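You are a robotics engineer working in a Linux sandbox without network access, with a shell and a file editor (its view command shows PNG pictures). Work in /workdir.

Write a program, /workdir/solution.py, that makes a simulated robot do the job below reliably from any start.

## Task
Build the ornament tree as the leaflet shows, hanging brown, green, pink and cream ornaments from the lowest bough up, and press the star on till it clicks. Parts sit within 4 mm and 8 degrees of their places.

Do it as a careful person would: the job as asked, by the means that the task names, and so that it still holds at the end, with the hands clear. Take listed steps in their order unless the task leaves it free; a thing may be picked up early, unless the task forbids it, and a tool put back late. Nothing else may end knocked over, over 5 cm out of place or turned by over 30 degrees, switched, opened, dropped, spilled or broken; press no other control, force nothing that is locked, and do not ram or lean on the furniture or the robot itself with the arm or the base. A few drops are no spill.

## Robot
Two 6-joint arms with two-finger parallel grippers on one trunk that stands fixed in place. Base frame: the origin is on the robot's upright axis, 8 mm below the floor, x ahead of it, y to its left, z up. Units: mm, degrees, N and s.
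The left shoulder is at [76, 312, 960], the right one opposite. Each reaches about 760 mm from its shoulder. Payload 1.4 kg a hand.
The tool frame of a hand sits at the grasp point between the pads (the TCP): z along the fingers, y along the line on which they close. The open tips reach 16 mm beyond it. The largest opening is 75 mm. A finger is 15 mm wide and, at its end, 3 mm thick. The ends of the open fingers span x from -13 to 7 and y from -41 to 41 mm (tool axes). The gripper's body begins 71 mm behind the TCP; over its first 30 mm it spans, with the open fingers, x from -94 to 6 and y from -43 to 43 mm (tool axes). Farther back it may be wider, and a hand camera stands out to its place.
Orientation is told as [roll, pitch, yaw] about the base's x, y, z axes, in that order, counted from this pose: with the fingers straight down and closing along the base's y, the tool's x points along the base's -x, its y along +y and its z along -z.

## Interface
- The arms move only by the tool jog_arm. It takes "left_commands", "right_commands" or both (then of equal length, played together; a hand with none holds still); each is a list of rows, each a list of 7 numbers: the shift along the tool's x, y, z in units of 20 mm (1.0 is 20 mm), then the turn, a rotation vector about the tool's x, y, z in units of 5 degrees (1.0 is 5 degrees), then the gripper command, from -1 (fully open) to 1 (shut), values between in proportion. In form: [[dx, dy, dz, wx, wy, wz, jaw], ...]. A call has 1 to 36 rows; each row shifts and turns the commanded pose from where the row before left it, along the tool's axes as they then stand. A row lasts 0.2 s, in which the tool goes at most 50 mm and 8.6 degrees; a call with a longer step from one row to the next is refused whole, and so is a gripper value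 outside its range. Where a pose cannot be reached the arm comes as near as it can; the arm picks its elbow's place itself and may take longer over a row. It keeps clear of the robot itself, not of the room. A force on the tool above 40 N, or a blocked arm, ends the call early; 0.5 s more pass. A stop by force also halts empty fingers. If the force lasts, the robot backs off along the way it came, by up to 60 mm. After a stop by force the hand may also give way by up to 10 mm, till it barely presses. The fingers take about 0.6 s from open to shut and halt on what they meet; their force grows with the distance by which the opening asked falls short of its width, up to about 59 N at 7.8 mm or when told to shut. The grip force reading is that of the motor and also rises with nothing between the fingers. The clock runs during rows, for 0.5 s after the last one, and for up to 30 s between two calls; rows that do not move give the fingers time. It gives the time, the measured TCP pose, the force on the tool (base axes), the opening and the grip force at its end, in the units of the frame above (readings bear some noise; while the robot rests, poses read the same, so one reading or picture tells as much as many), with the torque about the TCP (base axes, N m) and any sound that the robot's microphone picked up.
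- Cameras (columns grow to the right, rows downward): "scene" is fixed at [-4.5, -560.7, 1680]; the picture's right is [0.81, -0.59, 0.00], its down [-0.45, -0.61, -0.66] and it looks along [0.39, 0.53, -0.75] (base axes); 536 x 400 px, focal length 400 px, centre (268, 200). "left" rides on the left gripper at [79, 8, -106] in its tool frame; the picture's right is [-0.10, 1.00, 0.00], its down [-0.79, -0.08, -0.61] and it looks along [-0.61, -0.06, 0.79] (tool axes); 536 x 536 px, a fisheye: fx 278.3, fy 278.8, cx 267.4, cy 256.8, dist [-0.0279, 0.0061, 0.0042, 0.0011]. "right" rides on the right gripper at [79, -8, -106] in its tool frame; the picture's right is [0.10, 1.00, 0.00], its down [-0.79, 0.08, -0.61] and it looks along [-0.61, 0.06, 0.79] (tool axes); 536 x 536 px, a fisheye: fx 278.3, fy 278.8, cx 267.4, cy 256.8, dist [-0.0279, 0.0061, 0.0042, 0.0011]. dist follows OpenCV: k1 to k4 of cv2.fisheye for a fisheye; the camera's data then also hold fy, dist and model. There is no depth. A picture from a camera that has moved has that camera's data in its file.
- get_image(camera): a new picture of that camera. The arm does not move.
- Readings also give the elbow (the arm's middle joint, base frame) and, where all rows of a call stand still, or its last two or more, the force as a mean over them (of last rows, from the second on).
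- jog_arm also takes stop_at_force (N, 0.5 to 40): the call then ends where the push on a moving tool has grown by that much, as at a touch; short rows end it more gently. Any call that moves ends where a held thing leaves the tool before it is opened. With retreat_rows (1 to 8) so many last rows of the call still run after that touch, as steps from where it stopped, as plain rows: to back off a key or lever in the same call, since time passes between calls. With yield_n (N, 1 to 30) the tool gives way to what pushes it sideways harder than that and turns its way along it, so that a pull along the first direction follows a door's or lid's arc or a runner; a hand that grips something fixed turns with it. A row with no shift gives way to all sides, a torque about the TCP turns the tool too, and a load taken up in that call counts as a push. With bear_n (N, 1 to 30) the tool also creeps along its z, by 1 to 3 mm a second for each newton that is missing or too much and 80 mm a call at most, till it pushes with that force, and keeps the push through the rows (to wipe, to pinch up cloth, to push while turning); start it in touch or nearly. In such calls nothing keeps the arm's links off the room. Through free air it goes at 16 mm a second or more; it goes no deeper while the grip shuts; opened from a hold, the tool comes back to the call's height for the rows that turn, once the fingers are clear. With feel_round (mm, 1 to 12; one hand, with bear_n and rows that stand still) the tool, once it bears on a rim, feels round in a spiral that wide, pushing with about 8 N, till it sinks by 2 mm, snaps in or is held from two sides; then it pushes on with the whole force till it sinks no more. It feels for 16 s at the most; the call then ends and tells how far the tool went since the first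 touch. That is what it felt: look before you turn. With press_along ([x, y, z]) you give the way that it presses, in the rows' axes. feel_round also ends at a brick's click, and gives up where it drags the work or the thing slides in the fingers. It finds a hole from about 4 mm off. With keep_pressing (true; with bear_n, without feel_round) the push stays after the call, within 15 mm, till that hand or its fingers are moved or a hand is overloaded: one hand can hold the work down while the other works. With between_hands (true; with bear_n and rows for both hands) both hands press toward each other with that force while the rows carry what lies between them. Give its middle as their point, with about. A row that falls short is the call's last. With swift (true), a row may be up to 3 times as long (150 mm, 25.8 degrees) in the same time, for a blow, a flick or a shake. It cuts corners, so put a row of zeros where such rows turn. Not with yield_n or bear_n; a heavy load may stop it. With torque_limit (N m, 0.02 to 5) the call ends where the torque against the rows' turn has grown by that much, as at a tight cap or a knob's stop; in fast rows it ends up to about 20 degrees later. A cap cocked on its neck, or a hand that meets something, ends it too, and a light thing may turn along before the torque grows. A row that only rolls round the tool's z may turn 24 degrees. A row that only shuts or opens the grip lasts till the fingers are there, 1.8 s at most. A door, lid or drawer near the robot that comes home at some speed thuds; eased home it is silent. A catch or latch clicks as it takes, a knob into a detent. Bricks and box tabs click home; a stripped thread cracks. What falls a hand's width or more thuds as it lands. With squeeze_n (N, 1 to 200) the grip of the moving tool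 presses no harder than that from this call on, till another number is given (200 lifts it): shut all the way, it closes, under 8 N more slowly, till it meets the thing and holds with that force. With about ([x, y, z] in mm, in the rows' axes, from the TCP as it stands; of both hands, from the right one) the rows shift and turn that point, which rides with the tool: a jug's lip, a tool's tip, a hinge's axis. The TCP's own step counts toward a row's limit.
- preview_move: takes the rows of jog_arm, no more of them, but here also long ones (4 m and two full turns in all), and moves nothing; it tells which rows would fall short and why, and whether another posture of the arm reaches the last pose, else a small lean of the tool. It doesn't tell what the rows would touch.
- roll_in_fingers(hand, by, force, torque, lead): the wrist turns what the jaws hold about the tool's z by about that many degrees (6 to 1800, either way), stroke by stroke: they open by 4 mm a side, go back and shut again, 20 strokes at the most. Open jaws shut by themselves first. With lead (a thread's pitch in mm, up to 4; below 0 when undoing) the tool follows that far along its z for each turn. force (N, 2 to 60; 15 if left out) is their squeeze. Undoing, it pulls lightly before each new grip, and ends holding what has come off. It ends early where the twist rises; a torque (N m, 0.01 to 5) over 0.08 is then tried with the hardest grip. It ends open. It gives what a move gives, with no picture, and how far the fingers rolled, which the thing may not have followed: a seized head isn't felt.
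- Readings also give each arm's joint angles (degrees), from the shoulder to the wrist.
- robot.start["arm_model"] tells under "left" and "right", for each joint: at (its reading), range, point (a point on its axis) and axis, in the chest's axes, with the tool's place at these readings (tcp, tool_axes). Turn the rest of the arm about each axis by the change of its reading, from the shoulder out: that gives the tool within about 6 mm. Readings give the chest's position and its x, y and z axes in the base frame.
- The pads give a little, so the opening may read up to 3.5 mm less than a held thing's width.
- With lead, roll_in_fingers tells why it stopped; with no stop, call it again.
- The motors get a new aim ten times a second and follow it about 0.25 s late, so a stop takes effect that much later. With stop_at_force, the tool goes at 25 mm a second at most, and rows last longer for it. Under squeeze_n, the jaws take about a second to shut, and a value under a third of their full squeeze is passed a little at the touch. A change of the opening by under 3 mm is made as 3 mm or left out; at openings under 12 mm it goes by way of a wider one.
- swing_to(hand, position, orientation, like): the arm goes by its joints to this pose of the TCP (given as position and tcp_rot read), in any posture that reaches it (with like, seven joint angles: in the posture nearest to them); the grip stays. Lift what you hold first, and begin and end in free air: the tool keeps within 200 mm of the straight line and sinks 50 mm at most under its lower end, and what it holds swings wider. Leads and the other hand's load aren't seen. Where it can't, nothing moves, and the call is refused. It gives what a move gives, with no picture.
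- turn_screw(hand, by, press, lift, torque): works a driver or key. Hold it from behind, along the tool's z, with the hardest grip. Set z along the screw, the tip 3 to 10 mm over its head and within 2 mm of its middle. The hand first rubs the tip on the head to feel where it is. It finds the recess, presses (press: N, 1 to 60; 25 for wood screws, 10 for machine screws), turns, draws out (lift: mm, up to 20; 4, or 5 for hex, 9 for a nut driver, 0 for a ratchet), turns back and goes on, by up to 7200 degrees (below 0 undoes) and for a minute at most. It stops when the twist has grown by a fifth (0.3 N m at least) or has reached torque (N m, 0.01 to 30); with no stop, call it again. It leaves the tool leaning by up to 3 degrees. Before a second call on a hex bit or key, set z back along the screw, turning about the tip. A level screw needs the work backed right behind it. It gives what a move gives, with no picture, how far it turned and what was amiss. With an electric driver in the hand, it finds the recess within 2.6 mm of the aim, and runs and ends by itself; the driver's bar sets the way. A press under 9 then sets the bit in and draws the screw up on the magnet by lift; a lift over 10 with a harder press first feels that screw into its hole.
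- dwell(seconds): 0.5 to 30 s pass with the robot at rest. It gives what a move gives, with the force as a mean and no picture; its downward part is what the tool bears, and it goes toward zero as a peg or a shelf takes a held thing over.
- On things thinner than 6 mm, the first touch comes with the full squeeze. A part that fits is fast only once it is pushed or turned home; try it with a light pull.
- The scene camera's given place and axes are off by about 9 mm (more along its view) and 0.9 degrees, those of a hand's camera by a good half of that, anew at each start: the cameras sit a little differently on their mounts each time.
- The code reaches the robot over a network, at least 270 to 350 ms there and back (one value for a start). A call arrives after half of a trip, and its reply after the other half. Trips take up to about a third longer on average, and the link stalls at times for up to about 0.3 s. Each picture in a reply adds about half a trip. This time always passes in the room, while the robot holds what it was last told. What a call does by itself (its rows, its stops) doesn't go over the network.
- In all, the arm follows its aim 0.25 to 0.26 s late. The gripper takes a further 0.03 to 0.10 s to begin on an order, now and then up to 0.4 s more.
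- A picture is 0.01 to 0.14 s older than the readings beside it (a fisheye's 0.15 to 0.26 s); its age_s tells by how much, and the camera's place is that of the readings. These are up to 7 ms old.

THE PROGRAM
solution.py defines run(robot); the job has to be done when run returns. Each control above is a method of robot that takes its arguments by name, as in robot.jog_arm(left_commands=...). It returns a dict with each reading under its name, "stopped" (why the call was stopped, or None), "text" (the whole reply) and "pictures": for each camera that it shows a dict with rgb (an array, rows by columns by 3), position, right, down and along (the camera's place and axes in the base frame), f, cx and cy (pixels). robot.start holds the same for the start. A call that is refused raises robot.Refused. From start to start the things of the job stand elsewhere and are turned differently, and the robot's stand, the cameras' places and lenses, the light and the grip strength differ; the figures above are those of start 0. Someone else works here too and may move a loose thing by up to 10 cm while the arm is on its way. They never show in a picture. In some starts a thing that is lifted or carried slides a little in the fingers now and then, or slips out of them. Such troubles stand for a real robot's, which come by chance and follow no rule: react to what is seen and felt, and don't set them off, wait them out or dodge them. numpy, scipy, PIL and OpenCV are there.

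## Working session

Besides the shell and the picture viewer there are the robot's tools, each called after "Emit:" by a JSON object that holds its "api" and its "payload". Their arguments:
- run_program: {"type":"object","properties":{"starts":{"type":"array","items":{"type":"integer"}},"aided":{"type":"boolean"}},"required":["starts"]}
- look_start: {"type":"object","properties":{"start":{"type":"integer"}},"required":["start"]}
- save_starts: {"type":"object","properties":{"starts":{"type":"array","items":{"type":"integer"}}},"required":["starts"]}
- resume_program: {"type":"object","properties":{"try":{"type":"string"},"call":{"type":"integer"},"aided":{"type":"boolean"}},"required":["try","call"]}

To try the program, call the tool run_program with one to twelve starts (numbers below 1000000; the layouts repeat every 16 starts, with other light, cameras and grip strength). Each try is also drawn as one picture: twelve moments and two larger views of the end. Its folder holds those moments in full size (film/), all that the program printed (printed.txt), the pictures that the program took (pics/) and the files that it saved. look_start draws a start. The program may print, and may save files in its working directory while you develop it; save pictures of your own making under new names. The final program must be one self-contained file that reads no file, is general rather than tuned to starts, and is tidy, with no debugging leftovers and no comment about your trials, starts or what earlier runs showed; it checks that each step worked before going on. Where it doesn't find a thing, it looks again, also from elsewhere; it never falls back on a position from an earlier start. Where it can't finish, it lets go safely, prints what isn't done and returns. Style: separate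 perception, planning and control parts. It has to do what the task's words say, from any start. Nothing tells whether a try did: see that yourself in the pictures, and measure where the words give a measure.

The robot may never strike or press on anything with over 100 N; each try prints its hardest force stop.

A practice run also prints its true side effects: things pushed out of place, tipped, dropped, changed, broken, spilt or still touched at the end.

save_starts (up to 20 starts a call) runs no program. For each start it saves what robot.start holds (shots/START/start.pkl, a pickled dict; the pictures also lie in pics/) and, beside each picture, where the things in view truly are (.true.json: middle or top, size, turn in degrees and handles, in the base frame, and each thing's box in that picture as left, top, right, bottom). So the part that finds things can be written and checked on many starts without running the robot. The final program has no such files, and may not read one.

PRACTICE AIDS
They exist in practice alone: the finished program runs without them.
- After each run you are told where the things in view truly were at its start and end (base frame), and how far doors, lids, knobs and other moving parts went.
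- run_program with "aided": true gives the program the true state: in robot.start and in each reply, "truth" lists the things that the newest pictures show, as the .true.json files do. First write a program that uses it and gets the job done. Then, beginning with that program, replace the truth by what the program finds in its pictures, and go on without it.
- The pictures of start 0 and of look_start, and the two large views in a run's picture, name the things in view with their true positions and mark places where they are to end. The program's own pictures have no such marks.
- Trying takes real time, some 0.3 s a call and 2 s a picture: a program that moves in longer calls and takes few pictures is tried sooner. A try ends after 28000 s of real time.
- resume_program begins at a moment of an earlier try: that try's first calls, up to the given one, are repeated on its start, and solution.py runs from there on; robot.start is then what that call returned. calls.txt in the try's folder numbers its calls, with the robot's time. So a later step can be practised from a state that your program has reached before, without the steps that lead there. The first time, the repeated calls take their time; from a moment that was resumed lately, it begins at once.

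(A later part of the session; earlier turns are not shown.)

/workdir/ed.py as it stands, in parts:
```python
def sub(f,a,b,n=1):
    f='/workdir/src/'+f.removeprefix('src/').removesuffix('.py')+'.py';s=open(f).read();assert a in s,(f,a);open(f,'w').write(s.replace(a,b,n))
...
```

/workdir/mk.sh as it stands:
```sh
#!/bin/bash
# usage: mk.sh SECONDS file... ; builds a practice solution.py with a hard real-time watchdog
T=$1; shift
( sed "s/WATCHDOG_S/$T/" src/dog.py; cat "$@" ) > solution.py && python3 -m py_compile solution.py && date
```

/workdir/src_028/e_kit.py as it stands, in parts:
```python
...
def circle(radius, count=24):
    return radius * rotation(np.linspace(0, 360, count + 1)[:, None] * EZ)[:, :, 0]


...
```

```bash
cd /workdir; cat src/g_world.py; grep -n "RING_RADIUS\|RING_HEIGHT" src/*.py
```

```text
FAINT, SEEN, CLEAR = 0.3, 0.42, 0.6


@dataclass(eq=False)
class Part:
    kind: Kind
    pose: np.ndarray
    refusals: int = 0
    spin_known: bool = True

    @property
    def place(self):
        return self.pose[:3, 3]

    @property
    def blocks(self):
        return [block.carried(self.pose) for block in self.kind.blocks]


def without_holes(shape):
    return Shape(shape.solids, shape.wires)


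def squeezed(load, opening):
    """A held part's shape; paper gives way between the fingers."""
    shape = load.kind.shape
    if load.kind.family != "ornament":
        return shape
    (body, cap), closing = shape.solids, load.pose[1, :3]
    corners = body.corners - (1 - opening / ORNAMENT) * np.outer(body.corners @ closing, closing)
    return replace(shape, solids=[Solid(body.material, corners), cap])


def slips(load, pictures):
    """Poses (tool frame) that a part may have slipped into: it turns most easily about the line on which the fingers close."""
    kind, tool, random = load.kind, pictures[0].tool, np.random.default_rng(0)
    if kind.turned:
        return turn(EY, [15, -15, 32, -32, 55, -55, 80, -80]) @ load.pose
    poses = nudged(frame(), random.normal(0, (3, 0, 3, 10, 40, 10), (3000, 6))) @ load.pose
    if kind.family == "ornament":
        poses = poses @ turn(EZ, random.uniform(-90, 90, len(poses)))
    match = (RingMatch if kind.family == "ornament" else ColourMatch)(kind, pictures)
    return inverse(tool) @ match.breed(tool @ poses, [0.3, 0.3, 0.3, 1, 1, 1], 4)


def fit_load(load, spot, pictures, others=(), unsure=False):
    """Fits a part that is gripped at a spot, with other guesses, to the holding hand's picture and the other hand's.

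    Gives the pictures as placed in the holder's reckoning, and the guesses at the part and the hand.
    """
    kind, tool, hand, shape = load.kind, pictures[0].tool, hand_screen(pictures[0]), squeezed(load, pictures[0].opening)

    def centred(pose, spread):
        return Guess(shape, tool @ frame(-apply(pose, spot) * EY) @ pose, spread, tool[:3, :3], shade=0.2)

    def best_of(poses):
        rivals = [centred(pose, (4, 0.7, 4, 12, 12, 12)) for pose in poses]
        best_fit(rivals, pictures, 9, (EXACT, STEADY), [hand, *others])
        slides = norm([apply(inverse(tool) @ rival.pose, spot) for rival in rivals] - apply(load.pose, spot))
        scores = [rival.evidence for rival in rivals] - (slides / 4) ** 2 + 3 * (np.arange(len(rivals)) == 0)
        return inverse(tool) @ rivals[scores.argmax()].pose

    pose = load.pose
    if unsure:
        pictures = fit([hand], pictures, 8, (EXACT, OTHER_ARM), [Guess(shape, tool @ pose), *others])
        pose = best_of([pose, *slips(load, pictures)])
        pose = best_of(pose @ kind.lookalikes[::2 if kind.family == "bough" else 1])
    held = centred(pose, (2, 1, 2, 3, 6, 3))
    views = fit([held, *others, hand], pictures, 8 if unsure else 6, (EXACT, OTHER_ARM))
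    if held.support < (FAINT + SEEN) / 2:
        raise Setback(f"the {kind.name} is not to be seen in the fingers")
    pose = inverse(tool) @ held.pose
    if kind.turned and held.seen.get("hole", 0) < SEEN:
        pose[:3, :3] = axes_along(pose[:3, 2], load.pose[:3, 0])
    else:
        load.spin_known |= unsure
    load.pose = pose
    return views, [held, hand]


class World:
    """What is known of the table: furniture, stand, loose parts, and by step the parts built in (stand frame)."""

    def __init__(self, pictures, cloud, stand):
        self.stand, self.height, self.built, self.mirages = stand, stand[2, 3] - POST - DISC, {}, []
        self.table = find_table(pictures, self.height)
        depth, width, top = self.table.half
        room = [box((-900, width + 30, -300), (900, width + 300, 1200)),
                box((depth + 30, -900, -300), (depth + 300, 900, 1200)),
                box((-depth, -width - 600, 0), (depth, -width, top + 30)),
                box((-depth, -width - 600, 0), (depth, -width - 100, top + 160))]
        self.leaflet = find_leaflet(cloud, self.table, self.height)
        self.fixtures = [self.table, self.leaflet, *(block.carried(self.table.pose) for block in room)]
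        self.take_stock(pictures)

    def take_stock(self, pictures):
        """Finds the boards and all loose parts afresh."""
        self.boards, self.loose = find_boards(pictures, self.table, self.height), []
        self.boards += [drum(24, 0, BOARD / 2 + SEAT).carried(self.boards[1].pose @ frame([x, y, 0]))
                        for x, y in itertools.product(SEAT_ROWS, SEAT_COLUMNS)]
        self.boards += [Block(self.boards[0].pose @ frame(place), (16, 4, RAIL / 2)) for place in RAILS]
        for kind in KIT:
            for merit, part in self.suspects(kind, pictures, self.missing(kind) + 1) if self.missing(kind) else ():
                if merit > SEEN and self.missing(kind) and self.vacant(part.place):
                    self.loose.append(part)

    def missing(self, kind):
        return KIT[kind] - sum(part.kind is kind for part in self.loose + self.tree)

    def vacant(self, place):
        return all(norm(place - part.place) > 24 for part in self.loose + self.tree)

    def floors(self, kind):
        return self.height + np.array([0, BOARD] + [BOARD + RAIL] * (kind.family == "bough"))

    def suspects(self, kind, pictures, count):
        """(merit, part) for what might be parts of a kind that are not known yet, the likeliest first."""
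        taken = [replace(block, radius=block.radius + 3) for part in self.loose + self.tree for block in part.blocks]
        taken += [drum(92 if kind is TRUNK else 14, -POST - DISC, 0).carried(self.stand), replace(self.leaflet, radius=25)]
        found = find_parts(kind, pictures, self.table, self.floors(kind), taken, 6 if kind.family == "bough" else count)
        parts = [(merit, Part(kind, guess.pose)) for merit, guess in found]
        return [(merit, part) for merit, part in parts if merit > (CLEAR if self.disproved(part) > 1 else 0.2)]

    def disproved(self, part):
        """How often a close look has found no such part in this place."""
        return sum(mirage.kind is part.kind and norm(mirage.place - part.place) < 20 for mirage in self.mirages)

    def examine(self, part, pictures):
        """Takes a loose part's pose from close pictures, or forgets it; tells whether it is still there."""
        kind = part.kind
        _, found = settle(kind, pictures, part.place, self.floors(kind))
        starts = [part.pose] + ([found.pose] if found else [])
        best = best_fit([Guess(kind.shape, start @ twin, (5, 5, 4, 8, 8, 15)) for start in starts for twin in kind.lookalikes],
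                        pictures, 5)
        if best.merit > SEEN:
            stands = abs(best.pose[2, 2]) > 0.995
            part.pose = upright(best.pose) if stands else best.pose
            part.spin_known = not kind.turned or stands and best.seen.get("hole", 0) > SEEN
        else:
            self.loose.remove(part)
            self.mirages.append(part)
        return best.merit > SEEN

    def square_up(self, pictures):
        """Takes the place and turn of the square post from close pictures; tells whether it is still there."""
        shape = self.tree_guess().shape
        yaws = range(-80, 91, 10) if shape.wires else (0, 22, 45, -22)
        best = best_fit([Guess(shape, self.stand @ turn(EZ, yaw), (8, 8, 4, 0.5, 0.5, 20)) for yaw in yaws], pictures, 10, ROAMING)
        there = best.merit > (SEEN if shape.wires else CLEAR)
        if there:
            twins = best.pose @ QUARTERS[::1 + bool(shape.wires)]
            self.stand = upright(twins[np.argmax(twins[:, :3, 0] @ self.stand[:3, 0])])
        return there

    def tree_guess(self, without=None):
        solids, wires = list(STAND.solids), []
        for part in self.built.values():
            if part is not without:
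                hangs = part.kind.family == "ornament"
                solids += [Solid("" if hangs else s.material, apply(part.pose, s.corners)) for s in part.kind.shape.solids]
                wires += [apply(part.pose, wire) for wire in part.kind.shape.wires if not hangs]
        return Guess(replace(STAND, solids=solids, wires=wires), self.stand, (5, 5, 3, 0.4, 0.4, 1.5 if wires else 0.2))

    def scaffold(self, step):
        """Guesses at the tree and, apart from it, at the bough that a step's ornament goes on."""
        limb = self.built.get(step.limb)
        boughs = [Guess(without_holes(limb.kind.shape), self.stand @ limb.pose, (4, 4, 3, 2, 2, 2))] if limb else []
        return [self.tree_guess(limb), *boughs]

    def anchor(self, step):
        """The frame in which a step's way counts: that of the stand, but for the play of an ornament's bough."""
        return self.stand @ self.built[step.limb].pose @ inverse(step.limb.way[-1]) if step.limb else self.stand

    def adopt(self, step, scaffold, pictures, screens):
        """Takes over the poses of a fitted scaffold, after trying the post a width aside and the bough tipped either way."""
        rivals = [replace(scaffold[0], pose=scaffold[0].pose @ frame(6.5 * aside)) for aside in (0 * EX, EX, -EX, EY, -EY)]
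        tree = scaffold[0] = best_fit(rivals, pictures, 4, screens=[*scaffold[1:], *screens])
        limb = self.built.get(step.limb)
        if limb:
            pose = tree.pose @ upright(limb.pose)
            rivals = [Guess(scaffold[1].shape, pose @ turn(EY, tilt), (0.7, 0.7, 1, 0.7, 2, 2), pose[:3, :3], shade=0.1)
                      for tilt in (0, TIPPING, -TIPPING)]
            scaffold[1] = best_fit(rivals, pictures, 6, screens=[tree, *screens])
        if scaffold[-1].merit < SEEN:
            raise Setback(f"the place of the {step.kind.name} is not to be seen")
        self.stand = upright(tree.pose)
        if limb:
            self.stand = frame(scaffold[1].pose[:3, 3] - apply(self.stand, limb.place)) @ self.stand
            limb.pose = inverse(self.stand) @ scaffold[1].pose

    def confirm(self, step, pictures):
        """Counts a step's part as built in if the pictures show it in its place."""
        kind, scaffold = step.kind, self.scaffold(step)
        screens = [Guess(kind.shape, self.anchor(step) @ step.way[-1])]
        pictures = fit(scaffold, pictures, 10, screens=screens)
        self.adopt(step, scaffold, pictures, screens)
        place = upright(inverse(self.stand) @ self.anchor(step) @ step.way[-1])
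        yaws = {"bough": (0, 5, -5, 12, -12), "ornament": (0, 25, -25)}.get(kind.family, [0])
        rivals = [Guess(without_holes(kind.shape), self.stand @ place @ turn(EZ, yaw), (4, 4, 4, 4, 4, 10), shade=0.1)
                  for yaw in yaws]
        guess = best_fit(rivals, pictures, 7, screens=scaffold)
        pose = inverse(self.stand) @ guess.pose
        if guess.merit > SEEN and norm((pose - place)[:3, 3] / [12, 12, 12 if kind.family == "ornament" else 6]) < 1:
            self.built[step] = Part(kind, place)
            if kind.family == "bough":
                swivel = bearing(pose[:3, 0]) - bearing(place[:3, 0])
                play = np.clip(wrap(swivel), -PLAY, PLAY)
                self.stand, self.built[step].pose = self.stand @ turn(EZ, swivel - play), place @ turn(EZ, play)
        return step in self.built

    def bed(self, part):
        """What a loose part lies on, reckoned from the part itself."""
        level = part.kind.lowest(part.pose)
        on_rails = part.kind.family == "bough" and level > self.height + BOARD + 4 and part.pose[2, 2] > 0.95
        floor = drum(130 if on_rails else 60, -20, 0).carried(frame([*part.place[:2], level - on_rails * (RAIL + 2)]))
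        return [floor] + [box((-31, -17, -14), (31, 17, -6)).carried(part.pose)] * bool(on_rails)

    @property
    def tree(self):
        return [Part(part.kind, self.stand @ part.pose) for part in self.built.values()]

    def blocks(self, without=None):
        parts = [block for part in self.loose + self.tree if part is not without for block in part.blocks]
        return ROBOT_BODY + self.fixtures + self.boards + [block.carried(self.stand) for block in STAND_BLOCKS] + parts


src/e_kit.py:6:ORNAMENT, RING_HEIGHT, RING_RADIUS = 44.0, 42.0, 12.0
src/e_kit.py:115:    ring = circle(RING_RADIUS, 32)[:, ::-1] + RING_HEIGHT * EZ
src/e_kit.py:117:              drum(13, -1.5, 1.5).carried(frame(RING_HEIGHT * EZ) @ turn(EY, 90))]
src/i_grasp.py:169:            ring = frame(RING_HEIGHT * EZ)
src/i_grasp.py:188:    return frame(np.array([tip + [HOVER, 0, -1], dip + [1, 0, 3], dip - (RING_RADIUS - 2) * EZ]) - RING_HEIGHT * EZ)
src/p_job.py:217:        goal = apply(self.world.anchor(step), apply(route.way[1], (RING_HEIGHT + 8) * EZ) if step.limb else (PIN + 4) * EZ)
```

```bash
cd /workdir; cat src/p_job.py
```

```text
# =============================================================================
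# The job: building
# =============================================================================

# The costs of the makeshifts that plans may resort to, one after the other.
LEEWAYS = (0, 3, 6)
PATIENCE = 12


class Builder(Scout):
    def __init__(self, robot):
        super().__init__(robot)
        # The step at which the part in hand was last brought to the tree.
        self.tried = None
        # The setbacks since the stage was begun, and since the part was taken up.
        self.setbacks, self.fumbles = 0, 0

    def planner(self, steps, leeway=0, without=None):
        world, caprice = self.world, 1.5 * min(self.setbacks, 3)
        anchors = {step: world.anchor(step) for step in steps}
        return Planner([arm.model for arm in self.arms], anchors, world.blocks(without), world.table, self.random, leeway, caprice)

    def grip(self, arm, kind, grasp):
        soft, width = kind.family == "ornament", grasp.width[0]
        arm.shut(grasp.force[0])
        if soft and arm.opening > width - 2.5:
            arm.shut(grasp.force[0] + 2)
        if not 0.55 * width < arm.opening < (width - 0.5 if soft else width + 6):
            arm.open_to(width + SPARE)
            arm.move(withdrawn(arm.tool, [APPROACH])[0], touching=True)
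            raise Setback(f"the {arm.hand} hand missed the {kind.name}")
        arm.load, arm.grasp, self.views = Part(kind, inverse(grasp.tool[0])), grasp, []

    def let_go(self, arm):
        """Opens a hand and draws it straight back, the farther the more room there is."""
        arm.load = None
        arm.open_to(arm.grasp.width[0] + SPARE)
        way = withdrawn(arm.tool, APPROACH + 15 * np.arange(5))
        free = arm.space(self.blocks() + self.other(arm).obstacles).clearance(arm.model.solve(way[1:])) > MARGIN
        arm.move(way[np.argmin([*free, False])], touching=True)

    def take(self, arm, part, grasp, spare):
        arm.open_to(grasp.width[0] + spare)
        self.go(arm, arm.model.solve(lifted(part.pose @ grasp.tool[0], [APPROACH])[0]))
        guess = best_fit([Guess(part.kind.shape, part.pose, (2.5, 2.5, 1, 0.5, 0.5, 1))], [arm.picture()], 6, EXACT)
        if guess.merit < FAINT:
            raise Setback(f"the {part.kind.name} is no longer where it was")
        tool = guess.pose @ grasp.tool[0]
        # Of slanted fingers, the lower one may brush a bough's bed, so that the upper one gets a good hold.
        deeper = min(6 * abs(tool[2, 1]), 2) * (part.kind.family == "bough")
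        arm.move(*lifted(tool, [35, 22]))
        arm.reach(*lifted(tool, [17, -deeper]), step=3)
        self.grip(arm, part.kind, grasp)
        self.world.loose.remove(part)
        self.fumbles, arm.load.spin_known = 0, part.spin_known
        arm.move(raised(arm.tool, PIN + 4), lifted(arm.tool, [APPROACH])[0], touching=True)

    def shove(self, part):
        """Pushes a loose part to a handier spot, if a hand can get at it."""
        world = self.world
        plans = [(*shoving(arm.model, part, world.blocks(part), world.bed(part), world.table, self.random), arm) for arm in self.arms]
        merit, (above, start, end), shift, arm = max(plans, key=lambda plan: plan[0])
        if merit > -np.inf:
            arm.open_to(FORK)
            self.go(arm, arm.model.solve(above))
            arm.reach(start)
            arm.feel(straight(start, end, 5), stop_at_force=20)
            part.pose = frame(shift + (arm.tool - end)[:3, 3]) @ part.pose
            arm.move(raised(arm.tool, APPROACH), touching=True)

    def fetch(self, steps):
        part = self.find(steps[0].kind)
        part.refusals += 1
        for leeway in LEEWAYS:
            planner = self.planner(steps, leeway, part)
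            if choice := planner.pick(part, self.world.bed(part)):
                _, model, grasp, spare = choice
                self.take(self.arms[model.side < 0], part, grasp, spare)
                for _ in range(3):
                    if not self.holder.load.spin_known:
                        self.hold_out(self.holder, planner)
                return
        if part.refusals > 1:
            self.shove(part)
        raise Setback(f"found no way to take the {part.kind.name} from where it lay")

    def hold_out(self, arm, planner):
        """Shows a held part to the other hand's camera, to see how it lies in the fingers."""
        postures, merit = planner.offers(arm.model)
        poses, room = arm.model.tool(postures) @ arm.load.pose, arm.space(self.blocks()).clearance(postures)
        away = norm(poses[:, :2, 3] - self.world.stand[:2, 3])
        self.go(arm, postures[np.argmax(merit + room / 10 + np.minimum(away, 250) / 80 + abs(poses[:, 2, 2]))])
        self.watch(arm)
        self.regard(arm, unsure=True)

    def hand_over(self, giver, planner, meeting):
        """Passes a part on, unless it turns out to lie in the fingers so that the hand-over has to be planned anew."""
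        taker, load, grasp = self.other(giver), giver.load, meeting.grasp

        def goal(*distances):
            return withdrawn(inverse(self.discord) @ giver.tool @ load.pose @ grasp.tool[0], distances)

        self.go(giver, meeting.joints)
        taker.open_to(grasp.gape[0])
        self.watch(giver)
        self.regard(giver, unsure=True)
        if planner.still_meets(giver.model, giver.hold, meeting):
            self.go(taker, taker.model.solve(goal(APPROACH)[0]))
            self.regard(giver)
        if planner.still_meets(giver.model, giver.hold, meeting):
            taker.reach(*goal(35, 0))
            self.grip(taker, load.kind, grasp)
            self.let_go(giver)

    def put_down(self, arm):
        load = arm.load
        tool = unloading(arm.model, load, arm.opening, self.blocks(), self.world.table, self.random)
        self.go(arm, arm.model.solve(lifted(tool, [APPROACH])[0]))
        arm.feel(straight(arm.tool, tool, 5), stop_at_force=12)
        self.world.loose.append(Part(load.kind, arm.tool @ load.pose))
        self.tried = None
        self.let_go(arm)

    def tools_along(self, arm, route):
        return self.world.anchor(route.step) @ route.way @ inverse(arm.load.pose)

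    def aim_at(self, arm, route, unsure=False):
        """The tool's poses along a route, from both hands' pictures of the held part and the tree."""
        scaffold = self.world.scaffold(route.step)
        self.world.adopt(route.step, scaffold, *self.regard(arm, scaffold, unsure))
        return self.tools_along(arm, route)

    def line_up(self, arm, route, leeway):
        """Steers the held part to the start of a route, or of one near by that suits its grasp; gives that route, if any."""
        for tolerance in np.array([0, 1, 1.3, 1.6, 2]) * (2 if route.step.limb else 1):
            start = self.aim_at(arm, route, unsure=not tolerance)[0]
            if norm(twist_between(arm.tool, start) / [2, 2, 4, 3, 3, 3]) < tolerance:
                return route
            planner = self.planner([route.step], leeway)
            if planner.placing(arm.model, arm.hold, route, strict=False)[0] == -np.inf:
                if not (route := planner.route_for(arm.model, arm.hold)):
                    return None
                start = self.tools_along(arm, route)[0]
            if norm(twist_between(arm.tool, start)) > 20:
                return None
            arm.move(start, rest=1)
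        raise Setback(f"the {route.step.kind.name} does not line up with its place")

    def find_pin(self, arm, rim):
        """Lowers a part's hole over the pin, feeling to the sides if it lands on the tip; gives the shift that did it."""
        for aside in frame(3 * np.array([0 * EX, EX, -EX, EY, -EY])):
            above, lowered = aside @ raised(rim, [PIN + 4, 3])
            arm.reach(above, step=4)
            arm.move(lowered, step=4)
            if arm.tool[2, 3] < lowered[2, 3] + 6.5:
                return aside
            arm.move(above, step=4, touching=True)
        raise Setback(f"the {arm.load.kind.name} did not go over the pin")

    def enter(self, arm, route, rim, vigour):
        """Works a part's hole over the post or the pin, and gives the tool's pose at the part's seat."""
        stand, top = self.world.stand, self.world.stand[:3, 3]
        if route.step.kind is STAR:
            poses = circling(vigour) @ rim
            arm.reach(raised(rim, 4), step=4)
            arm.move(poses[0])
        else:
            # The soft wrist suits the corner that is nearest to it.
            corners = sorted(CORNERS @ stand[:3, :3].T, key=lambda corner: corner @ (top - apply(rim, WRIST)))
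            poses = max((frame(top) @ rocking(corner, vigour) @ frame(-top) @ rim for corner in corners),
                        key=lambda poses: len(arm.within_reach(poses)))
            poses = self.find_pin(arm, rim) @ poses
        arm.feel(arm.within_reach(poses), push=1.5, rest=1)
        _, rim, seat = self.aim_at(arm, route) @ arm.load.pose
        part = arm.tool @ arm.load.pose
        if part[2, 3] > rim[2, 3] - 4.8 or norm((part - rim)[:2, 3]) > 4:
            raise Setback(f"the {route.step.kind.name} did not go onto the post")
        return raised(arm.tool, seat[2, 3] - part[2, 3])

    def thread(self, arm, seat):
        """Lets a part down the post, as far as the arm can, in a hold too loose to jam: a bough just rests on the lower finger."""
        way = straight(arm.tool, raised(seat, 4), 6)
        way = way[np.minimum.accumulate(arm.model.slack(arm.model.solve(way))) > 1]
        self.make_room(arm, np.vstack([arm.joints, arm.model.solve(way)]))
        kind, arm.load = arm.load.kind, None
        if kind.family == "bough":
            arm.open_to(arm.opening + 8)
        for easing in (0, 4, 4):
            way = way[way[:, 2, 3] < arm.tool[2, 3] - 2 * easing]
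            if not len(way) or arm.feel([raised(arm.tool, easing), *way], squeeze_n=5, stop_at_force=12):
                break

    def press_on(self, arm, seat):
        push = 0
        for harder in STAR_PUSHES:
            if arm.clicked or not arm.feel([seat] * 3, np.linspace(push, harder, 4)[1:]):
                break
            push = harder
        arm.feel([seat] * 4, np.linspace(push, 0, 5)[1:])
        if not arm.clicked:
            raise Setback("the star did not click")

    def mount(self, arm, route, tools, vigour):
        if route.step.limb:
            arm.move(tools[1], step=5)
            arm.move(raised(tools[2], 1), step=3)
        elif route.step.kind is STAR:
            arm.clicked = False
            self.press_on(arm, self.enter(arm, route, tools[1], vigour))
        else:
            self.thread(arm, self.enter(arm, route, tools[1], vigour))

    def place(self, arm, route, leeway):
        """Puts the held part on the tree, unless it turns out to lie in the fingers so that the route won't do."""
        step, tools = route.step, self.tools_along(arm, route)
        self.go(arm, arm.model.solve(tools[0]))
        goal = apply(self.world.anchor(step), apply(route.way[1], (RING_HEIGHT + 8) * EZ) if step.limb else (PIN + 4) * EZ)
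        for vigour in (1, 1.4, 1.8):
            self.watch(arm, [goal] * 4, arm.space([]).obstacles(arm.model.solve(raised(tools[1], -10))))
            if not (route := self.line_up(arm, route, leeway)):
                return
            self.tried, tools = step, self.tools_along(arm, route)
            try:
                self.mount(arm, route, tools, vigour)
                return self.let_go(arm)
            except Setback as setback:
                if not arm.load:
                    return self.let_go(arm)
                print(f"Trying again: {setback}.")
                if isinstance(setback, Balk):
                    self.travel(self.other(arm), PARKED)
                arm.move(raised(arm.tool, tools[0][2, 3] - arm.tool[2, 3]), tools[0], step=4, touching=True)
        raise Setback(f"the {step.kind.name} keeps catching")

    def deliver(self, steps):
        """Takes the held part one move nearer to its place: onto the tree if that can be done, else into the other hand."""
        arm = self.holder
        for leeway in LEEWAYS:
            planner = self.planner(steps, leeway)
            if route := planner.route_for(arm.model, arm.hold):
                return self.place(arm, route, leeway)
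            if meeting := planner.meeting(arm.model, arm.hold):
                return self.hand_over(arm, planner, meeting)
        raise Setback(f"found no way to place the {arm.load.kind.name}")

    def recover(self, steps):
        """After a setback: finds out afresh what the hands hold and how the stand stands."""
        for arm in self.arms:
            if arm.load:
                arm.jog(arm.still(5))
            elif arm.jaw == 1:
                arm.open_to(arm.opening + SPARE)
        arm = self.holder
        if arm:
            self.fumbles += 1
            if self.fumbles > 3:
                return self.put_down(arm)
            self.hold_out(arm, self.planner(steps))
        if arm or self.tried in steps:
            self.study_post()

    def advance(self, steps):
        """Does one of the steps."""
        if not self.holder:
            if self.tried in steps:
                if self.confirm(self.tried):
                    return
                if not self.tried.limb:
                    self.world.loose.append(Part(self.tried.kind, self.world.stand @ self.tried.way[1]))
            self.fetch(steps)
        for _ in range(7):
            if self.holder:
                self.deliver(steps)
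        if self.holder:
            raise Setback(f"found no grasp in which to place the {steps[0].kind.name}")
        if not self.confirm(self.tried):
            raise Setback(f"the {steps[0].kind.name} is not in its place")

    def choose_turn(self):
        """Settles which way round the boughs go on the square post."""
        world, models = self.world, [arm.model for arm in self.arms]
        world.stand = max(world.stand @ QUARTERS[:2], key=lambda stand: building_ease(models, world, stand, self.random))

    def undone(self, steps):
        return [step for step in steps if not self.world or step not in self.world.built]

    def complete(self, stage, setbacks):
        self.setbacks = setbacks
        if setbacks:
            self.recover(self.undone(stage))
        for _ in self.undone(stage):
            self.advance(self.undone(stage))

    def build(self, stages):
        persist(lambda setbacks: self.survey(4 * setbacks))
        persist(lambda _: self.study_post())
        persist(partial(self.complete, stages[0]))
        persist(lambda _: self.study_post())
        self.choose_turn()
        for _ in range(3):
            if any(map(self.undone, stages)):
                for stage in stages:
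                    persist(partial(self.complete, stage))
                persist(lambda _: self.review())

    def stand_clear(self, _):
        if self.holder:
            self.put_down(self.holder)
        for arm in self.arms:
            self.go(arm, PARKED)
            arm.open_to(75)


def persist(action):
    """Repeats an action, which is told the number of setbacks so far, till it works out or patience ends."""
    for setbacks in range(PATIENCE):
        try:
            return action(setbacks)
        except Setback as setback:
            print(f"Trying again: {setback}.")
    return action(PATIENCE)


def run(robot):
    builder, stages = Builder(robot), leaflet_stages()
    try:
        builder.build(stages)
    except Setback as setback:
        print(f"Giving up: {setback}.")
    try:
        persist(builder.stand_clear)
    except Setback as setback:
        print(f"The hands are not clear: {setback}.")
    undone = [step.kind.name for stage in stages for step in builder.undone(stage)]
    print(f"Not done: {', '.join(undone)}." if undone else "The tree is complete.")
```

```bash
cd /workdir; cat src/o_scout.py; sed -n 175,230p src/i_grasp.py
```

```text
# =============================================================================
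# The job: looking
# =============================================================================

def telling_points(part):
    """The points of a part that tell most about how it is turned."""
    if part.kind.family == "ornament":
        return apply(part.pose, part.kind.shape.wires[0][:-1:8])
    if part.kind.family == "star":
        return apply(part.pose, np.array([[0, 0, -STAR_TUBE], [0, 0, -30], [15, 0, 0], [-15, 0, 0]]))
    return apply(part.pose, part.kind.shape.holes[int(part.pose[2, 2] < 0)])


class Scout(Crew):
    """Takes the pictures that keep the knowledge of the table up to date."""

    def __init__(self, robot):
        super().__init__(robot)
        # The directions from which the held part has been seen, and how the two arms' reckonings differ there.
        self.views, self.discord = [], frame()

    def overview(self, jitter):
        """Pictures of the whole table, from postures that differ from the usual ones by up to the jitter."""
        pictures = []
        for arm in self.arms:
            self.go(arm, PARKED)
        for arm in self.arms:
            if not arm.load:
                arm.open_to(75)
                postures = SURVEY + self.random.uniform(-jitter, jitter, SURVEY.shape) * [1, 0.3, 0.3, 0.3, 1, 1]
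                for joints in postures[arm.space(self.blocks()).clearance(postures) > 0]:
                    self.travel(arm, joints)
                    pictures.append(arm.picture())
                self.travel(arm, PARKED)
        return pictures

    def survey(self, jitter):
        """Calibrates the arms and finds all that is on the table."""
        self.unfold()
        pictures = self.overview(jitter)
        models = {hand: ArmModel(hand) for hand in HANDS}
        calibration = Calibration(pictures, models)
        stand, views = find_stand(pictures)
        calibration.level(np.degrees(np.cross(EZ, stand[:3, 2])), views)
        self.world = World(pictures, calibration.cloud, find_stand(pictures)[0])
        for arm in self.arms:
            arm.model = models[arm.hand]
        for kind in KIT:
            self.follow_up(kind, pictures)

    def follow_up(self, kind, pictures):
        """Looks closely at whatever might be a missing part of a kind."""
        world = self.world
        for _, part in world.suspects(kind, pictures, 6)[:3] if world.missing(kind) > 0 else ():
            if world.missing(kind) and world.vacant(part.place):
                world.loose.append(part)
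                self.examine(part)

    def two_views(self, part, points, slope, distance):
        """Pictures of a part from two directions; a bough is seen from its sides, where its hooks tell up from down."""
        def broadside(toward):
            return -4 * abs(toward @ part.pose[:3, 0]) * (part.kind.family == "bough")

        def aside(toward, direction, degrees):
            return -abs(angle(toward, direction) - degrees) / 15

        arm = self.nearest(part.place)
        first = self.look(arm, points, lambda toward: broadside(toward) + aside(toward, EZ, slope), part, distance)
        second = self.look(arm, points, lambda toward: broadside(toward) + aside(toward, EZ, slope) / 3
                           + 1.25 * aside(toward, first.eye - part.place, 45), part, distance)
        return [first, second]

    def examine(self, part):
        return self.world.examine(part, self.two_views(part, np.vstack([telling_points(part), [part.place] * 2]), 20, 160))

    def find(self, kind):
        """A loose part of a kind, freshly examined; the table is searched anew if any such part has gone astray."""
        world = self.world
        for jitter in (0, 4, 12):
            if jitter or world.missing(kind) > 0:
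                pictures = self.overview(jitter)
                world.take_stock(pictures)
                self.follow_up(kind, pictures)
            parts = [part for part in world.loose if part.kind is kind]
            if parts:
                part = min(parts, key=lambda part: (part.refusals, norm(part.place - world.stand[:3, 3])))
                if self.examine(part):
                    return part
        raise Setback(f"found no {kind.name}")

    def circle_post(self, distance):
        """Pictures of the post from four directions that differ in how they meet its faces."""
        points, bearings, pictures = apply(self.world.stand, np.array([[0, 0, 0], [0, 0, -50]])), [], []

        def novelty(toward):
            apart = np.min([abs(wrap(bearing(toward) - seen, 90)) for seen in bearings], 0, initial=22)
            return apart / 8 - abs(toward[:, 2] - 0.35)

        for _ in range(4):
            pictures.append(self.look(self.nearest(points[0]), points, novelty, distance=distance))
            bearings.append(bearing(pictures[-1].eye - points[0]))
        return pictures

    def study_post(self):
        """Measures the stand from near by; it is looked for anew if it is not where it was."""
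        world = self.world
        distance = 220 if len(world.built) > 1 else 140
        if not world.square_up(self.circle_post(distance)):
            world.stand = upright(find_stand(self.overview(4), world.tree_guess().shape)[0])
            if not world.square_up(self.circle_post(distance)):
                raise Setback("the post is not to be seen")

    def watch(self, arm, points=(), keep_off=()):
        """Turns the other camera on a held part, across the holding hand's view and unlike the views of it so far."""
        held = Part(arm.load.kind, arm.tool @ arm.load.pose)
        own, axis = unit(apply(arm.tool, CAMERA) - held.place), held.pose[:3, 2] * np.sign(held.pose[2, 2])
        steep = {"trunk": 0.7, "bead": 0.7, "bough": 0.55}.get(held.kind.family, 0.35)

        def rate(toward):
            repeats = sum(np.exp(-(angle(toward @ held.pose[:3, :3], seen) / 25) ** 2) for seen in self.views)
            return -2 * (toward @ own) ** 2 - 12 * steep * (toward @ axis - steep) ** 2 - 2 * repeats

        other, sight = self.other(arm), Cluster(np.linspace([*held.place, 15], [*apply(arm.tool, CAMERA), 0], 10))
        self.face(other, np.vstack([telling_points(held), *points]), rate, keep_off=[sight, *keep_off])
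        self.views.append(apply(inverse(held.pose) @ other.tool, CAMERA))
        self.discord = frame()

    def regard(self, arm, others=(), unsure=False):
        """Finds out with both cameras how a part lies in the fingers, and fits other guesses along with it."""
        own, other = arm.picture(), self.other(arm).picture()
        reckoned = other.pose
        other.move_to(self.discord @ reckoned)
        pictures, screens = fit_load(arm.load, arm.grasp.spot[0], [own, other], others, unsure)
        self.discord = pictures[1].pose @ inverse(reckoned)
        return pictures, screens

    def confirm(self, step):
        """Tells whether a step's part is in its place."""
        world = self.world
        part = Part(step.kind, world.stand @ step.way[-1])
        world.loose.append(part)
        try:
            slope = {"bough": 40, "trunk": 80}.get(step.kind.family, 65)
            pictures = self.two_views(part, apply(part.pose, spread_out(step.kind.corners, 6)), slope, 190)
        finally:
            world.loose.remove(part)
        return world.confirm(step, pictures)

    def review(self):
        """Looks over the ornaments once more, and takes those that no longer hang off the list of built parts."""
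        world, pictures = self.world, self.circle_post(260)
        for step in [step for step in world.built if step.kind.family == "ornament"]:
            del world.built[step]
            if not world.confirm(step, pictures):
                self.confirm(step)


                if height < self.way[1, 2, 3] - self.way[2, 2, 3] - 12]


@dataclass
class Route:
    step: Step
    way: np.ndarray
    cost: float


def hook_way(limb):
    """An ornament's poses in a bough's frame: before the hook's tip, round its dip, and hanging."""
    _, dip, tip = limb.shape.wires[0]
    return frame(np.array([tip + [HOVER, 0, -1], dip + [1, 0, 3], dip - (RING_RADIUS - 2) * EZ]) - RING_HEIGHT * EZ)


def leaflet_stages():
    """The leaflet's stages in their order; the steps within a stage may be taken in any order."""
    stages, height = [], DOME - POST
    for level, (limb, trinket) in enumerate(zip(BOUGHS, ORNAMENTS)):
        for kind in (BEAD if level else TRUNK, limb):
            way = frame((np.array([[PIN + HOVER], [0], [height]]) + kind.height / 2) * EZ) @ turn(EZ, 90 * level)
            stages.append([Step(kind, way)])
            height += kind.height
        stages.append([Step(trinket, way[-1] @ end @ hook_way(limb), stages[-1][0]) for end in limb.alike])
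    return stages + [[Step(STAR, frame((np.array([[PIN + HOVER], [PIN], [0]]) + STAR_TUBE) * EZ))]]


@dataclass
class Meeting:
    """A hand-over: the giver's posture and the taker's grasp."""

    merit: float
    joints: np.ndarray
    grasp: Grasps


class Planner:
    """Finds how a part gets to one of its places: in one hand, or passed from hand to hand.

    The anchors tell, for each step that may be taken, the frame in which its way counts. The leeway is the cost of
    the makeshifts that it puts up with, and caprice makes it try other grasps than the best ones.
    """

    def __init__(self, models, anchors, blocks, table, random, leeway=0.0, caprice=0.0):
        self.models, self.anchors, self.blocks, self.table, self.random = models, anchors, blocks, table, random
        self.kind, self.leeway = next(iter(anchors)).kind, leeway
        grasps = grasps_for(self.kind)
        self.grasps = replace(grasps, carrying=grasps.carrying - caprice * random.random(len(grasps.tool)) ** 0.2)
        self.placeable, self.offers = cache(self.placeable), cache(self.offers)

    def partner(self, model):
        return self.models[model is self.models[0]]

    def routes(self, dearest, fineness=1):
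        """All routes up to a cost, the cheaper ones first."""
```

```bash
cd /workdir; cat > /tmp/e.py <<'EOF'
from ed import *
sub('e_kit','ORNAMENT, RING_HEIGHT, RING_RADIUS = 44.0, 42.0, 12.0\n','ORNAMENT, RING_HEIGHT, RING_HALF = 44.0, 42.0, (0.0, 11.05, 11.7)\n')
sub('e_kit','ring = circle(RING_RADIUS, 32)[:, ::-1] + RING_HEIGHT * EZ','ring = circle(1, 32)[:, ::-1] * RING_HALF + RING_HEIGHT * EZ')
sub('i_grasp','dip - (RING_RADIUS - 2) * EZ','dip - [0, 0, 10]')
EOF
PYTHONPATH=. python3 /tmp/e.py; diff -r src src_028 | head -40; cat t54.py | head -40; cat tr.sh; cat src/x.py; ./mk.sh 7000 src/[a-z]_*.py src/x.py
```

```text
Only in src: base.py
Only in src: dog.py
Only in src: e1.py
Only in src: e2.py
Only in src: e3.py
Only in src: e4.py
Only in src: e5.py
Only in src: e6.py
Only in src: e7.py
Only in src: e8.py
diff -r src/e_kit.py src_028/e_kit.py
6c6
< ORNAMENT, RING_HEIGHT, RING_HALF = 44.0, 42.0, (0.0, 11.05, 11.7)
---
> ORNAMENT, RING_HEIGHT, RING_RADIUS = 44.0, 42.0, 12.0
115c115
<     ring = circle(1, 32)[:, ::-1] * RING_HALF + RING_HEIGHT * EZ
---
>     ring = circle(RING_RADIUS, 32)[:, ::-1] + RING_HEIGHT * EZ
diff -r src/i_grasp.py src_028/i_grasp.py
188c188
<     return frame(np.array([tip + [HOVER, 0, -1], dip + [1, 0, 3], dip - [0, 0, 10]]) - RING_HEIGHT * EZ)
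---
>     return frame(np.array([tip + [HOVER, 0, -1], dip + [1, 0, 3], dip - (RING_RADIUS - 2) * EZ]) - RING_HEIGHT * EZ)
diff -r src/x.py src_028/x.py
8c8
<         r=self.reply;odd=[l for l in r['text'].splitlines() if l.strip() and not l.startswith(('stops so far','head pan','left_','right_','chest','time_s','left joints','right joints'))]
---
>         r=self.reply;odd=[l for l in r['text'].splitlines() if l.strip() and not l.startswith(('stops so far','left_','right_','chest','time_s','left joints','right joints'))]
Only in src: x12.py
Only in src: y1.py
Only in src: y4.py
import re,numpy as np
T={92:(-117,[(507,43,-118),(607,239,-116),(640,99,-27),(476,182,-25),(523,78,-126),(592,204,-118),(511,166,-25)]),
49:(162,[(669,-60,-18),(461,9,161),(539,-114,-106),(592,61,69),(496,-3,169),(633,-49,-18),(549,-78,-114)]),
48:(-65,[(449,122,-66),(360,323,-67),(488,261,25),(320,185,24),(374,287,-68),(435,157,-68),(356,200,23)]),
62:(25,[(421,101,-64),(326,299,116),(291,160,27),(457,240,-154),(342,265,-57),(408,137,-63),(325,177,24)]),
58:(-142,[(415,288,-53),(549,114,-52),(409,144,38),(554,258,38),(438,259,-51),(526,145,-53),(438,168,-141)]),
52:(180,[(269,350,179),(489,349,-180),(378,440,-89),(380,256,-89),(307,350,179),(451,349,2),(380,402,-88)]),
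51:(-108,[(341,44,-15),(553,-13,-15),(420,-72,-107),(477,102,-106),(379,38,162),(515,-8,162),(432,-37,-115)]),
55:(167,[(551,248,-105),(496,36,75),(434,164,-14),(613,122,167),(508,72,-103),(540,212,-99),(471,155,166)]),
56:(-167,[(448,239,13),(234,191,-168),(360,124,-79),(322,304,-78),(272,197,16),(411,230,13),(330,266,-78)]),
57:(131,[(379,113,-49),(524,-51,-48),(520,90,41),(381,-30,-146),(404,85,-47),(497,-24,-51),(411,-6,42)])}
vec=lambda l,k=-1: np.array(re.findall(r'\[([^]]*)\]',l)[k].split(),float)
rows=[]
for s,(y0,os_) in T.items():
    L=open(f'runs/028_start{s}/log.txt').read().splitlines();k=None
    for i,l in enumerate(L):
        if l.startswith('====='): k=l[6:8] if 'ball' in l or 'drop' in l else None
        if not k: continue
        if l.startswith(('ROUTE','REROUTE')) and 'None' not in l: cost=float(l.split()[-1])
        if l.startswith('HOVER'): h=vec(l);hi=i
        if l.startswith('CONFIRM True'):
            J=[x for x in L[hi+1:hi+7] if ' lead ' in x];p=vec(J[1],0);lv=['br','gr','pi','cr'].index(k);o=min(os_[2*lv:2*lv+2],key=lambda o:np.hypot(*(p[:2]-o[:2])))
            if np.hypot(*(p[:2]-o[:2]))>40: continue
            e=(o[2]-y0+45)%90-45;sh=[x for x in L[:hi] if x.startswith('shot')][-1].split()[1]
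            rows.append((abs(e),f'{s} {k} line{hi+1} shot{sh} err {e} cost {cost} hover {h.round().astype(int)} conf {vec(L[i-1])[5]:.0f} down {(vec(J[1],0)-vec(J[0],0)).round()} out {(vec(J[3],0)-vec(J[2],0)).round()} w',J[1].split(' w ')[1][:4]))
if __name__=='__main__':
  for r in sorted(rows,reverse=True)[:16]: print(*r[1:])
  print([r[1].split(' hover')[0] for r in sorted(rows,reverse=True)[16:] if 'cost 0.0' not in r[1]])
#!/bin/bash
for d in runs/$1_start*; do echo "## $d  pass $(grep -c ^PASS $d/log.txt) route $(grep -c ^ROUTE $d/log.txt) reroute $(grep -c ^REROUTE $d/log.txt) peck $(grep -c ^PECK $d/log.txt)"; grep -n -E "^(Trying|Giving|Not done|The tree|The hands|NOWAY|SHOVE|!!)" $d/log.txt | grep -v -E "heard: ?(a )?(snap|click)" | grep -v -E "[0-9] head pan" | head -25 | tr -s ' ' | sed -E 's/lead \[[^]]*\]//' | cut -c1-220; done
import pickle,time,sys
np.set_printoptions(precision=2,suppress=True,linewidth=170)
PICS=[];JOGS=[]
_jog=Arm.jog
def _j(self,rows,**o):
    try: return _jog(self,rows,**o)
    finally:
        r=self.reply;odd=[l for l in r['text'].splitlines() if l.strip() and not l.startswith(('stops so far','head pan','left_','right_','chest','time_s','left joints','right joints'))]
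        print(f"{'!!' if odd else '  '}{r['time_s']:.0f} {self.hand[0]} n{len(rows)}",o or '',self.tool[:3,3].round(1),'lead',twist_between(self.stated,self.aim).round(1),'F',self.force.round(),'w',self.opening,' '.join(odd)[:300])
Arm.jog=_j
_pic=Arm.picture
def _p(self):
    p=_pic(self);p.n=len(PICS);p.errors=self.model.errors;p.load=self.load and (self.load.kind.name,self.load.pose,self.grasp.spot[0]);PICS.append(0);pickle.dump([p.__dict__],open(f'p{p.n}.pkl','wb'));return p
Arm.picture=_p
_lv=Calibration.level
def _l(self,*a):
    _lv(self,*a);n=len(self.pictures)/2;both=(sum_by(self.point,1.*(self.view<n)*(self.miss<1))>0)&(sum_by(self.point,1.*(self.view>=n)*(self.miss<1))>0);print('LINKS',both.sum())
Calibration.level=_l
_sv=Scout.survey
def _s(self,j):
    _sv(self,j);W=self.world;print('SURVEY',round(time.process_time()),W.stand[:3,3],{k.name:W.missing(k) for k in KIT if W.missing(k)})
Scout.survey=_s
_cf=World.confirm
def _c(self,step,ps):
    r=_cf(self,step,ps);pickle.dump(dict(stand=self.stand,built=[(p.kind.name,p.pose) for p in self.built.values()],loose=[(p.kind.name,p.pose) for p in self.loose],height=self.height,blocks=[[b.__dict__ for b in x] for x in (self.fixtures,self.boards)]),open(f'w{len(self.built)}.pkl','wb'));return r
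World.confirm=_c
NS=[0]
def shot(gs,views,c,half=45,name=''):
    ims=[]
    for p in views:
        u=p.project(c);h=half*278/norm(c-p.eye);s=-150/h;M=np.array([[s,0,150-s*u[0]],[0,s,150-s*u[1]]]);im=cv2.warpAffine(cv2.convertScaleAbs(p.rgb[...,::-1],alpha=1.3),M,(300,300),flags=cv2.INTER_CUBIC)
        for k,g in enumerate(gs):
            for m in visible_marks(g,gs,p):
                for x in p.project(apply(g.pose,m[1]))*s+M[:,2]: cv2.circle(im,tuple(int(v) for v in np.round(x*4)),3,[(0,0,255),(255,255,0),(255,0,255),(0,255,0)][k%4],-1,cv2.LINE_AA,2)
        cv2.putText(im,f'{NS[0]} {name} {p.hand[0]}{p.n}',(3,14),0,0.45,(255,255,255));ims.append(im)
    cv2.imwrite(f'd{NS[0]:03d}.png',np.hstack(ims));print('shot',NS[0],name,' | '.join(f'{g.support:.2f} '+' '.join(f'{k}{v:.2f}' for k,v in g.seen.items()) for g in gs if g.seen));NS[0]+=1
_fit=fit;LAST={}
def fit(gs,ps,*a,**k):
    v=_fit(gs,ps,*a,**k)
    if sys._getframe(1).f_code.co_name=='best_fit': LAST[id(gs[0])]=v
    return v
_bf=best_fit
def best_fit(r,ps,*a,**k):
    LAST.clear();p0=r[0].pose;g=_bf(r,ps,*a,**k);f=sys._getframe(1).f_code.co_name
    if f=='adopt': print('   limb',round(g.merit,2),twist_between(p0,g.pose).round(1));return g
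    if f not in('best_of','find_stand'): shot([g,*k.get('screens',())],LAST[id(g)],g.pose[:3,3],55,f)
    print('   rivals',np.array([x.merit for x in r]),twist_between(p0,g.pose).round(1));return g
_fl=fit_load
def fit_load(load,spot,ps,others=(),unsure=False):
    p0=load.pose;c=ps[0].tool[:3,3]
    try: v,(g,h)=_fl(load,spot,ps,others,unsure)
    except Setback: shot([Guess(load.kind.shape,ps[0].tool@p0)],ps,c,55,'LOST');raise
    shot([g,*others,h],v,apply(g.pose,15*EZ*(load.kind.family=='ornament')),55,sys._getframe(2).f_code.co_name)
    print('   inhand',twist_between(p0,load.pose).round(1),'discord',(apply(v[1].pose@inverse(ps[1].pose),c)-c).round(1));return v,[g,h]
_co=Trip.corners
def _k(self):
    t=time.process_time()
    try: w=_co(self)
    except Setback: print('NOWAY',self.space.model.side,self.ends.round(1).tolist(),self.room.round());raise
    if len(w)>2: print('   trip',len(w),round(time.process_time()-t),'top',self.space.model.tool(w)[:,2,3].max().round(),'load'*bool(len(self.space.load)))
    return w
Trip.corners=_k
def wrap_(cls,name,before=None,after=None):
    f=getattr(cls,name)
    def g(*a,**k):
        if before: before(*a,**k)
        r=f(*a,**k)
        if after: after(r,*a,**k)
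        return r
    setattr(cls,name,g)
def gs_(g): return g.width,g.tool[0,:3,3].round(),g.tool[0,:3,1],g.tool[0,:3,2]
wrap_(Planner,'pick',after=lambda r,s,*a: r and print('PICK',r[1].side,round(r[0],1),s.leeway,r[3],*gs_(r[2])))
wrap_(Builder,'hand_over',lambda s,g,p,m: print('PASS',round(m.merit,1),*gs_(m.grasp)))
wrap_(Builder,'place',lambda s,a,r,l: print('ROUTE',a.hand,round(r.cost,1)))
wrap_(Builder,'line_up',after=lambda r,s,a,r0,l: r is not r0 and print('REROUTE',r and round(r.cost,1)))
def _aa(r,s,arm,route,**k):
    if sys._getframe(2).f_code.co_name=='enter': print('ENTRY',twist_between(r[1]@arm.load.pose,arm.tool@arm.load.pose).round(1))
    else: print('HOVER',twist_between(arm.tool,r[0]).round(1))
wrap_(Builder,'aim_at',after=_aa)
wrap_(Builder,'find_pin',after=lambda r,*a: norm(r[:3,3])>0 and print('PECK',r[:3,3]))
wrap_(Builder,'thread',after=lambda r,s,arm,seat: print('SEAT',twist_between(seat,arm.tool).round(1)))
wrap_(Builder,'press_on',after=lambda r,s,arm,seat: print('PRESS',twist_between(seat,arm.tool).round(1)))
wrap_(Builder,'advance',lambda s,st: print('=====',st[0].kind.name,s.arms[0].reply['time_s'],round(time.process_time()),time.strftime('%T')))
wrap_(World,'confirm',after=lambda r,*a: print('CONFIRM',r))
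_sh=shoving
def shoving(*a):
    r=_sh(*a);print('SHOVE',r[0],r[2]);return r
_run=run
def run(robot):
    import traceback
    try: _run(robot)
    except Exception as e:
        print('Giving CRASH',traceback.format_exc());sys.stdout.flush();sys.tracebacklimit=0;raise RuntimeError('crash, see log.txt') from None
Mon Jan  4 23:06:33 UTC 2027
```

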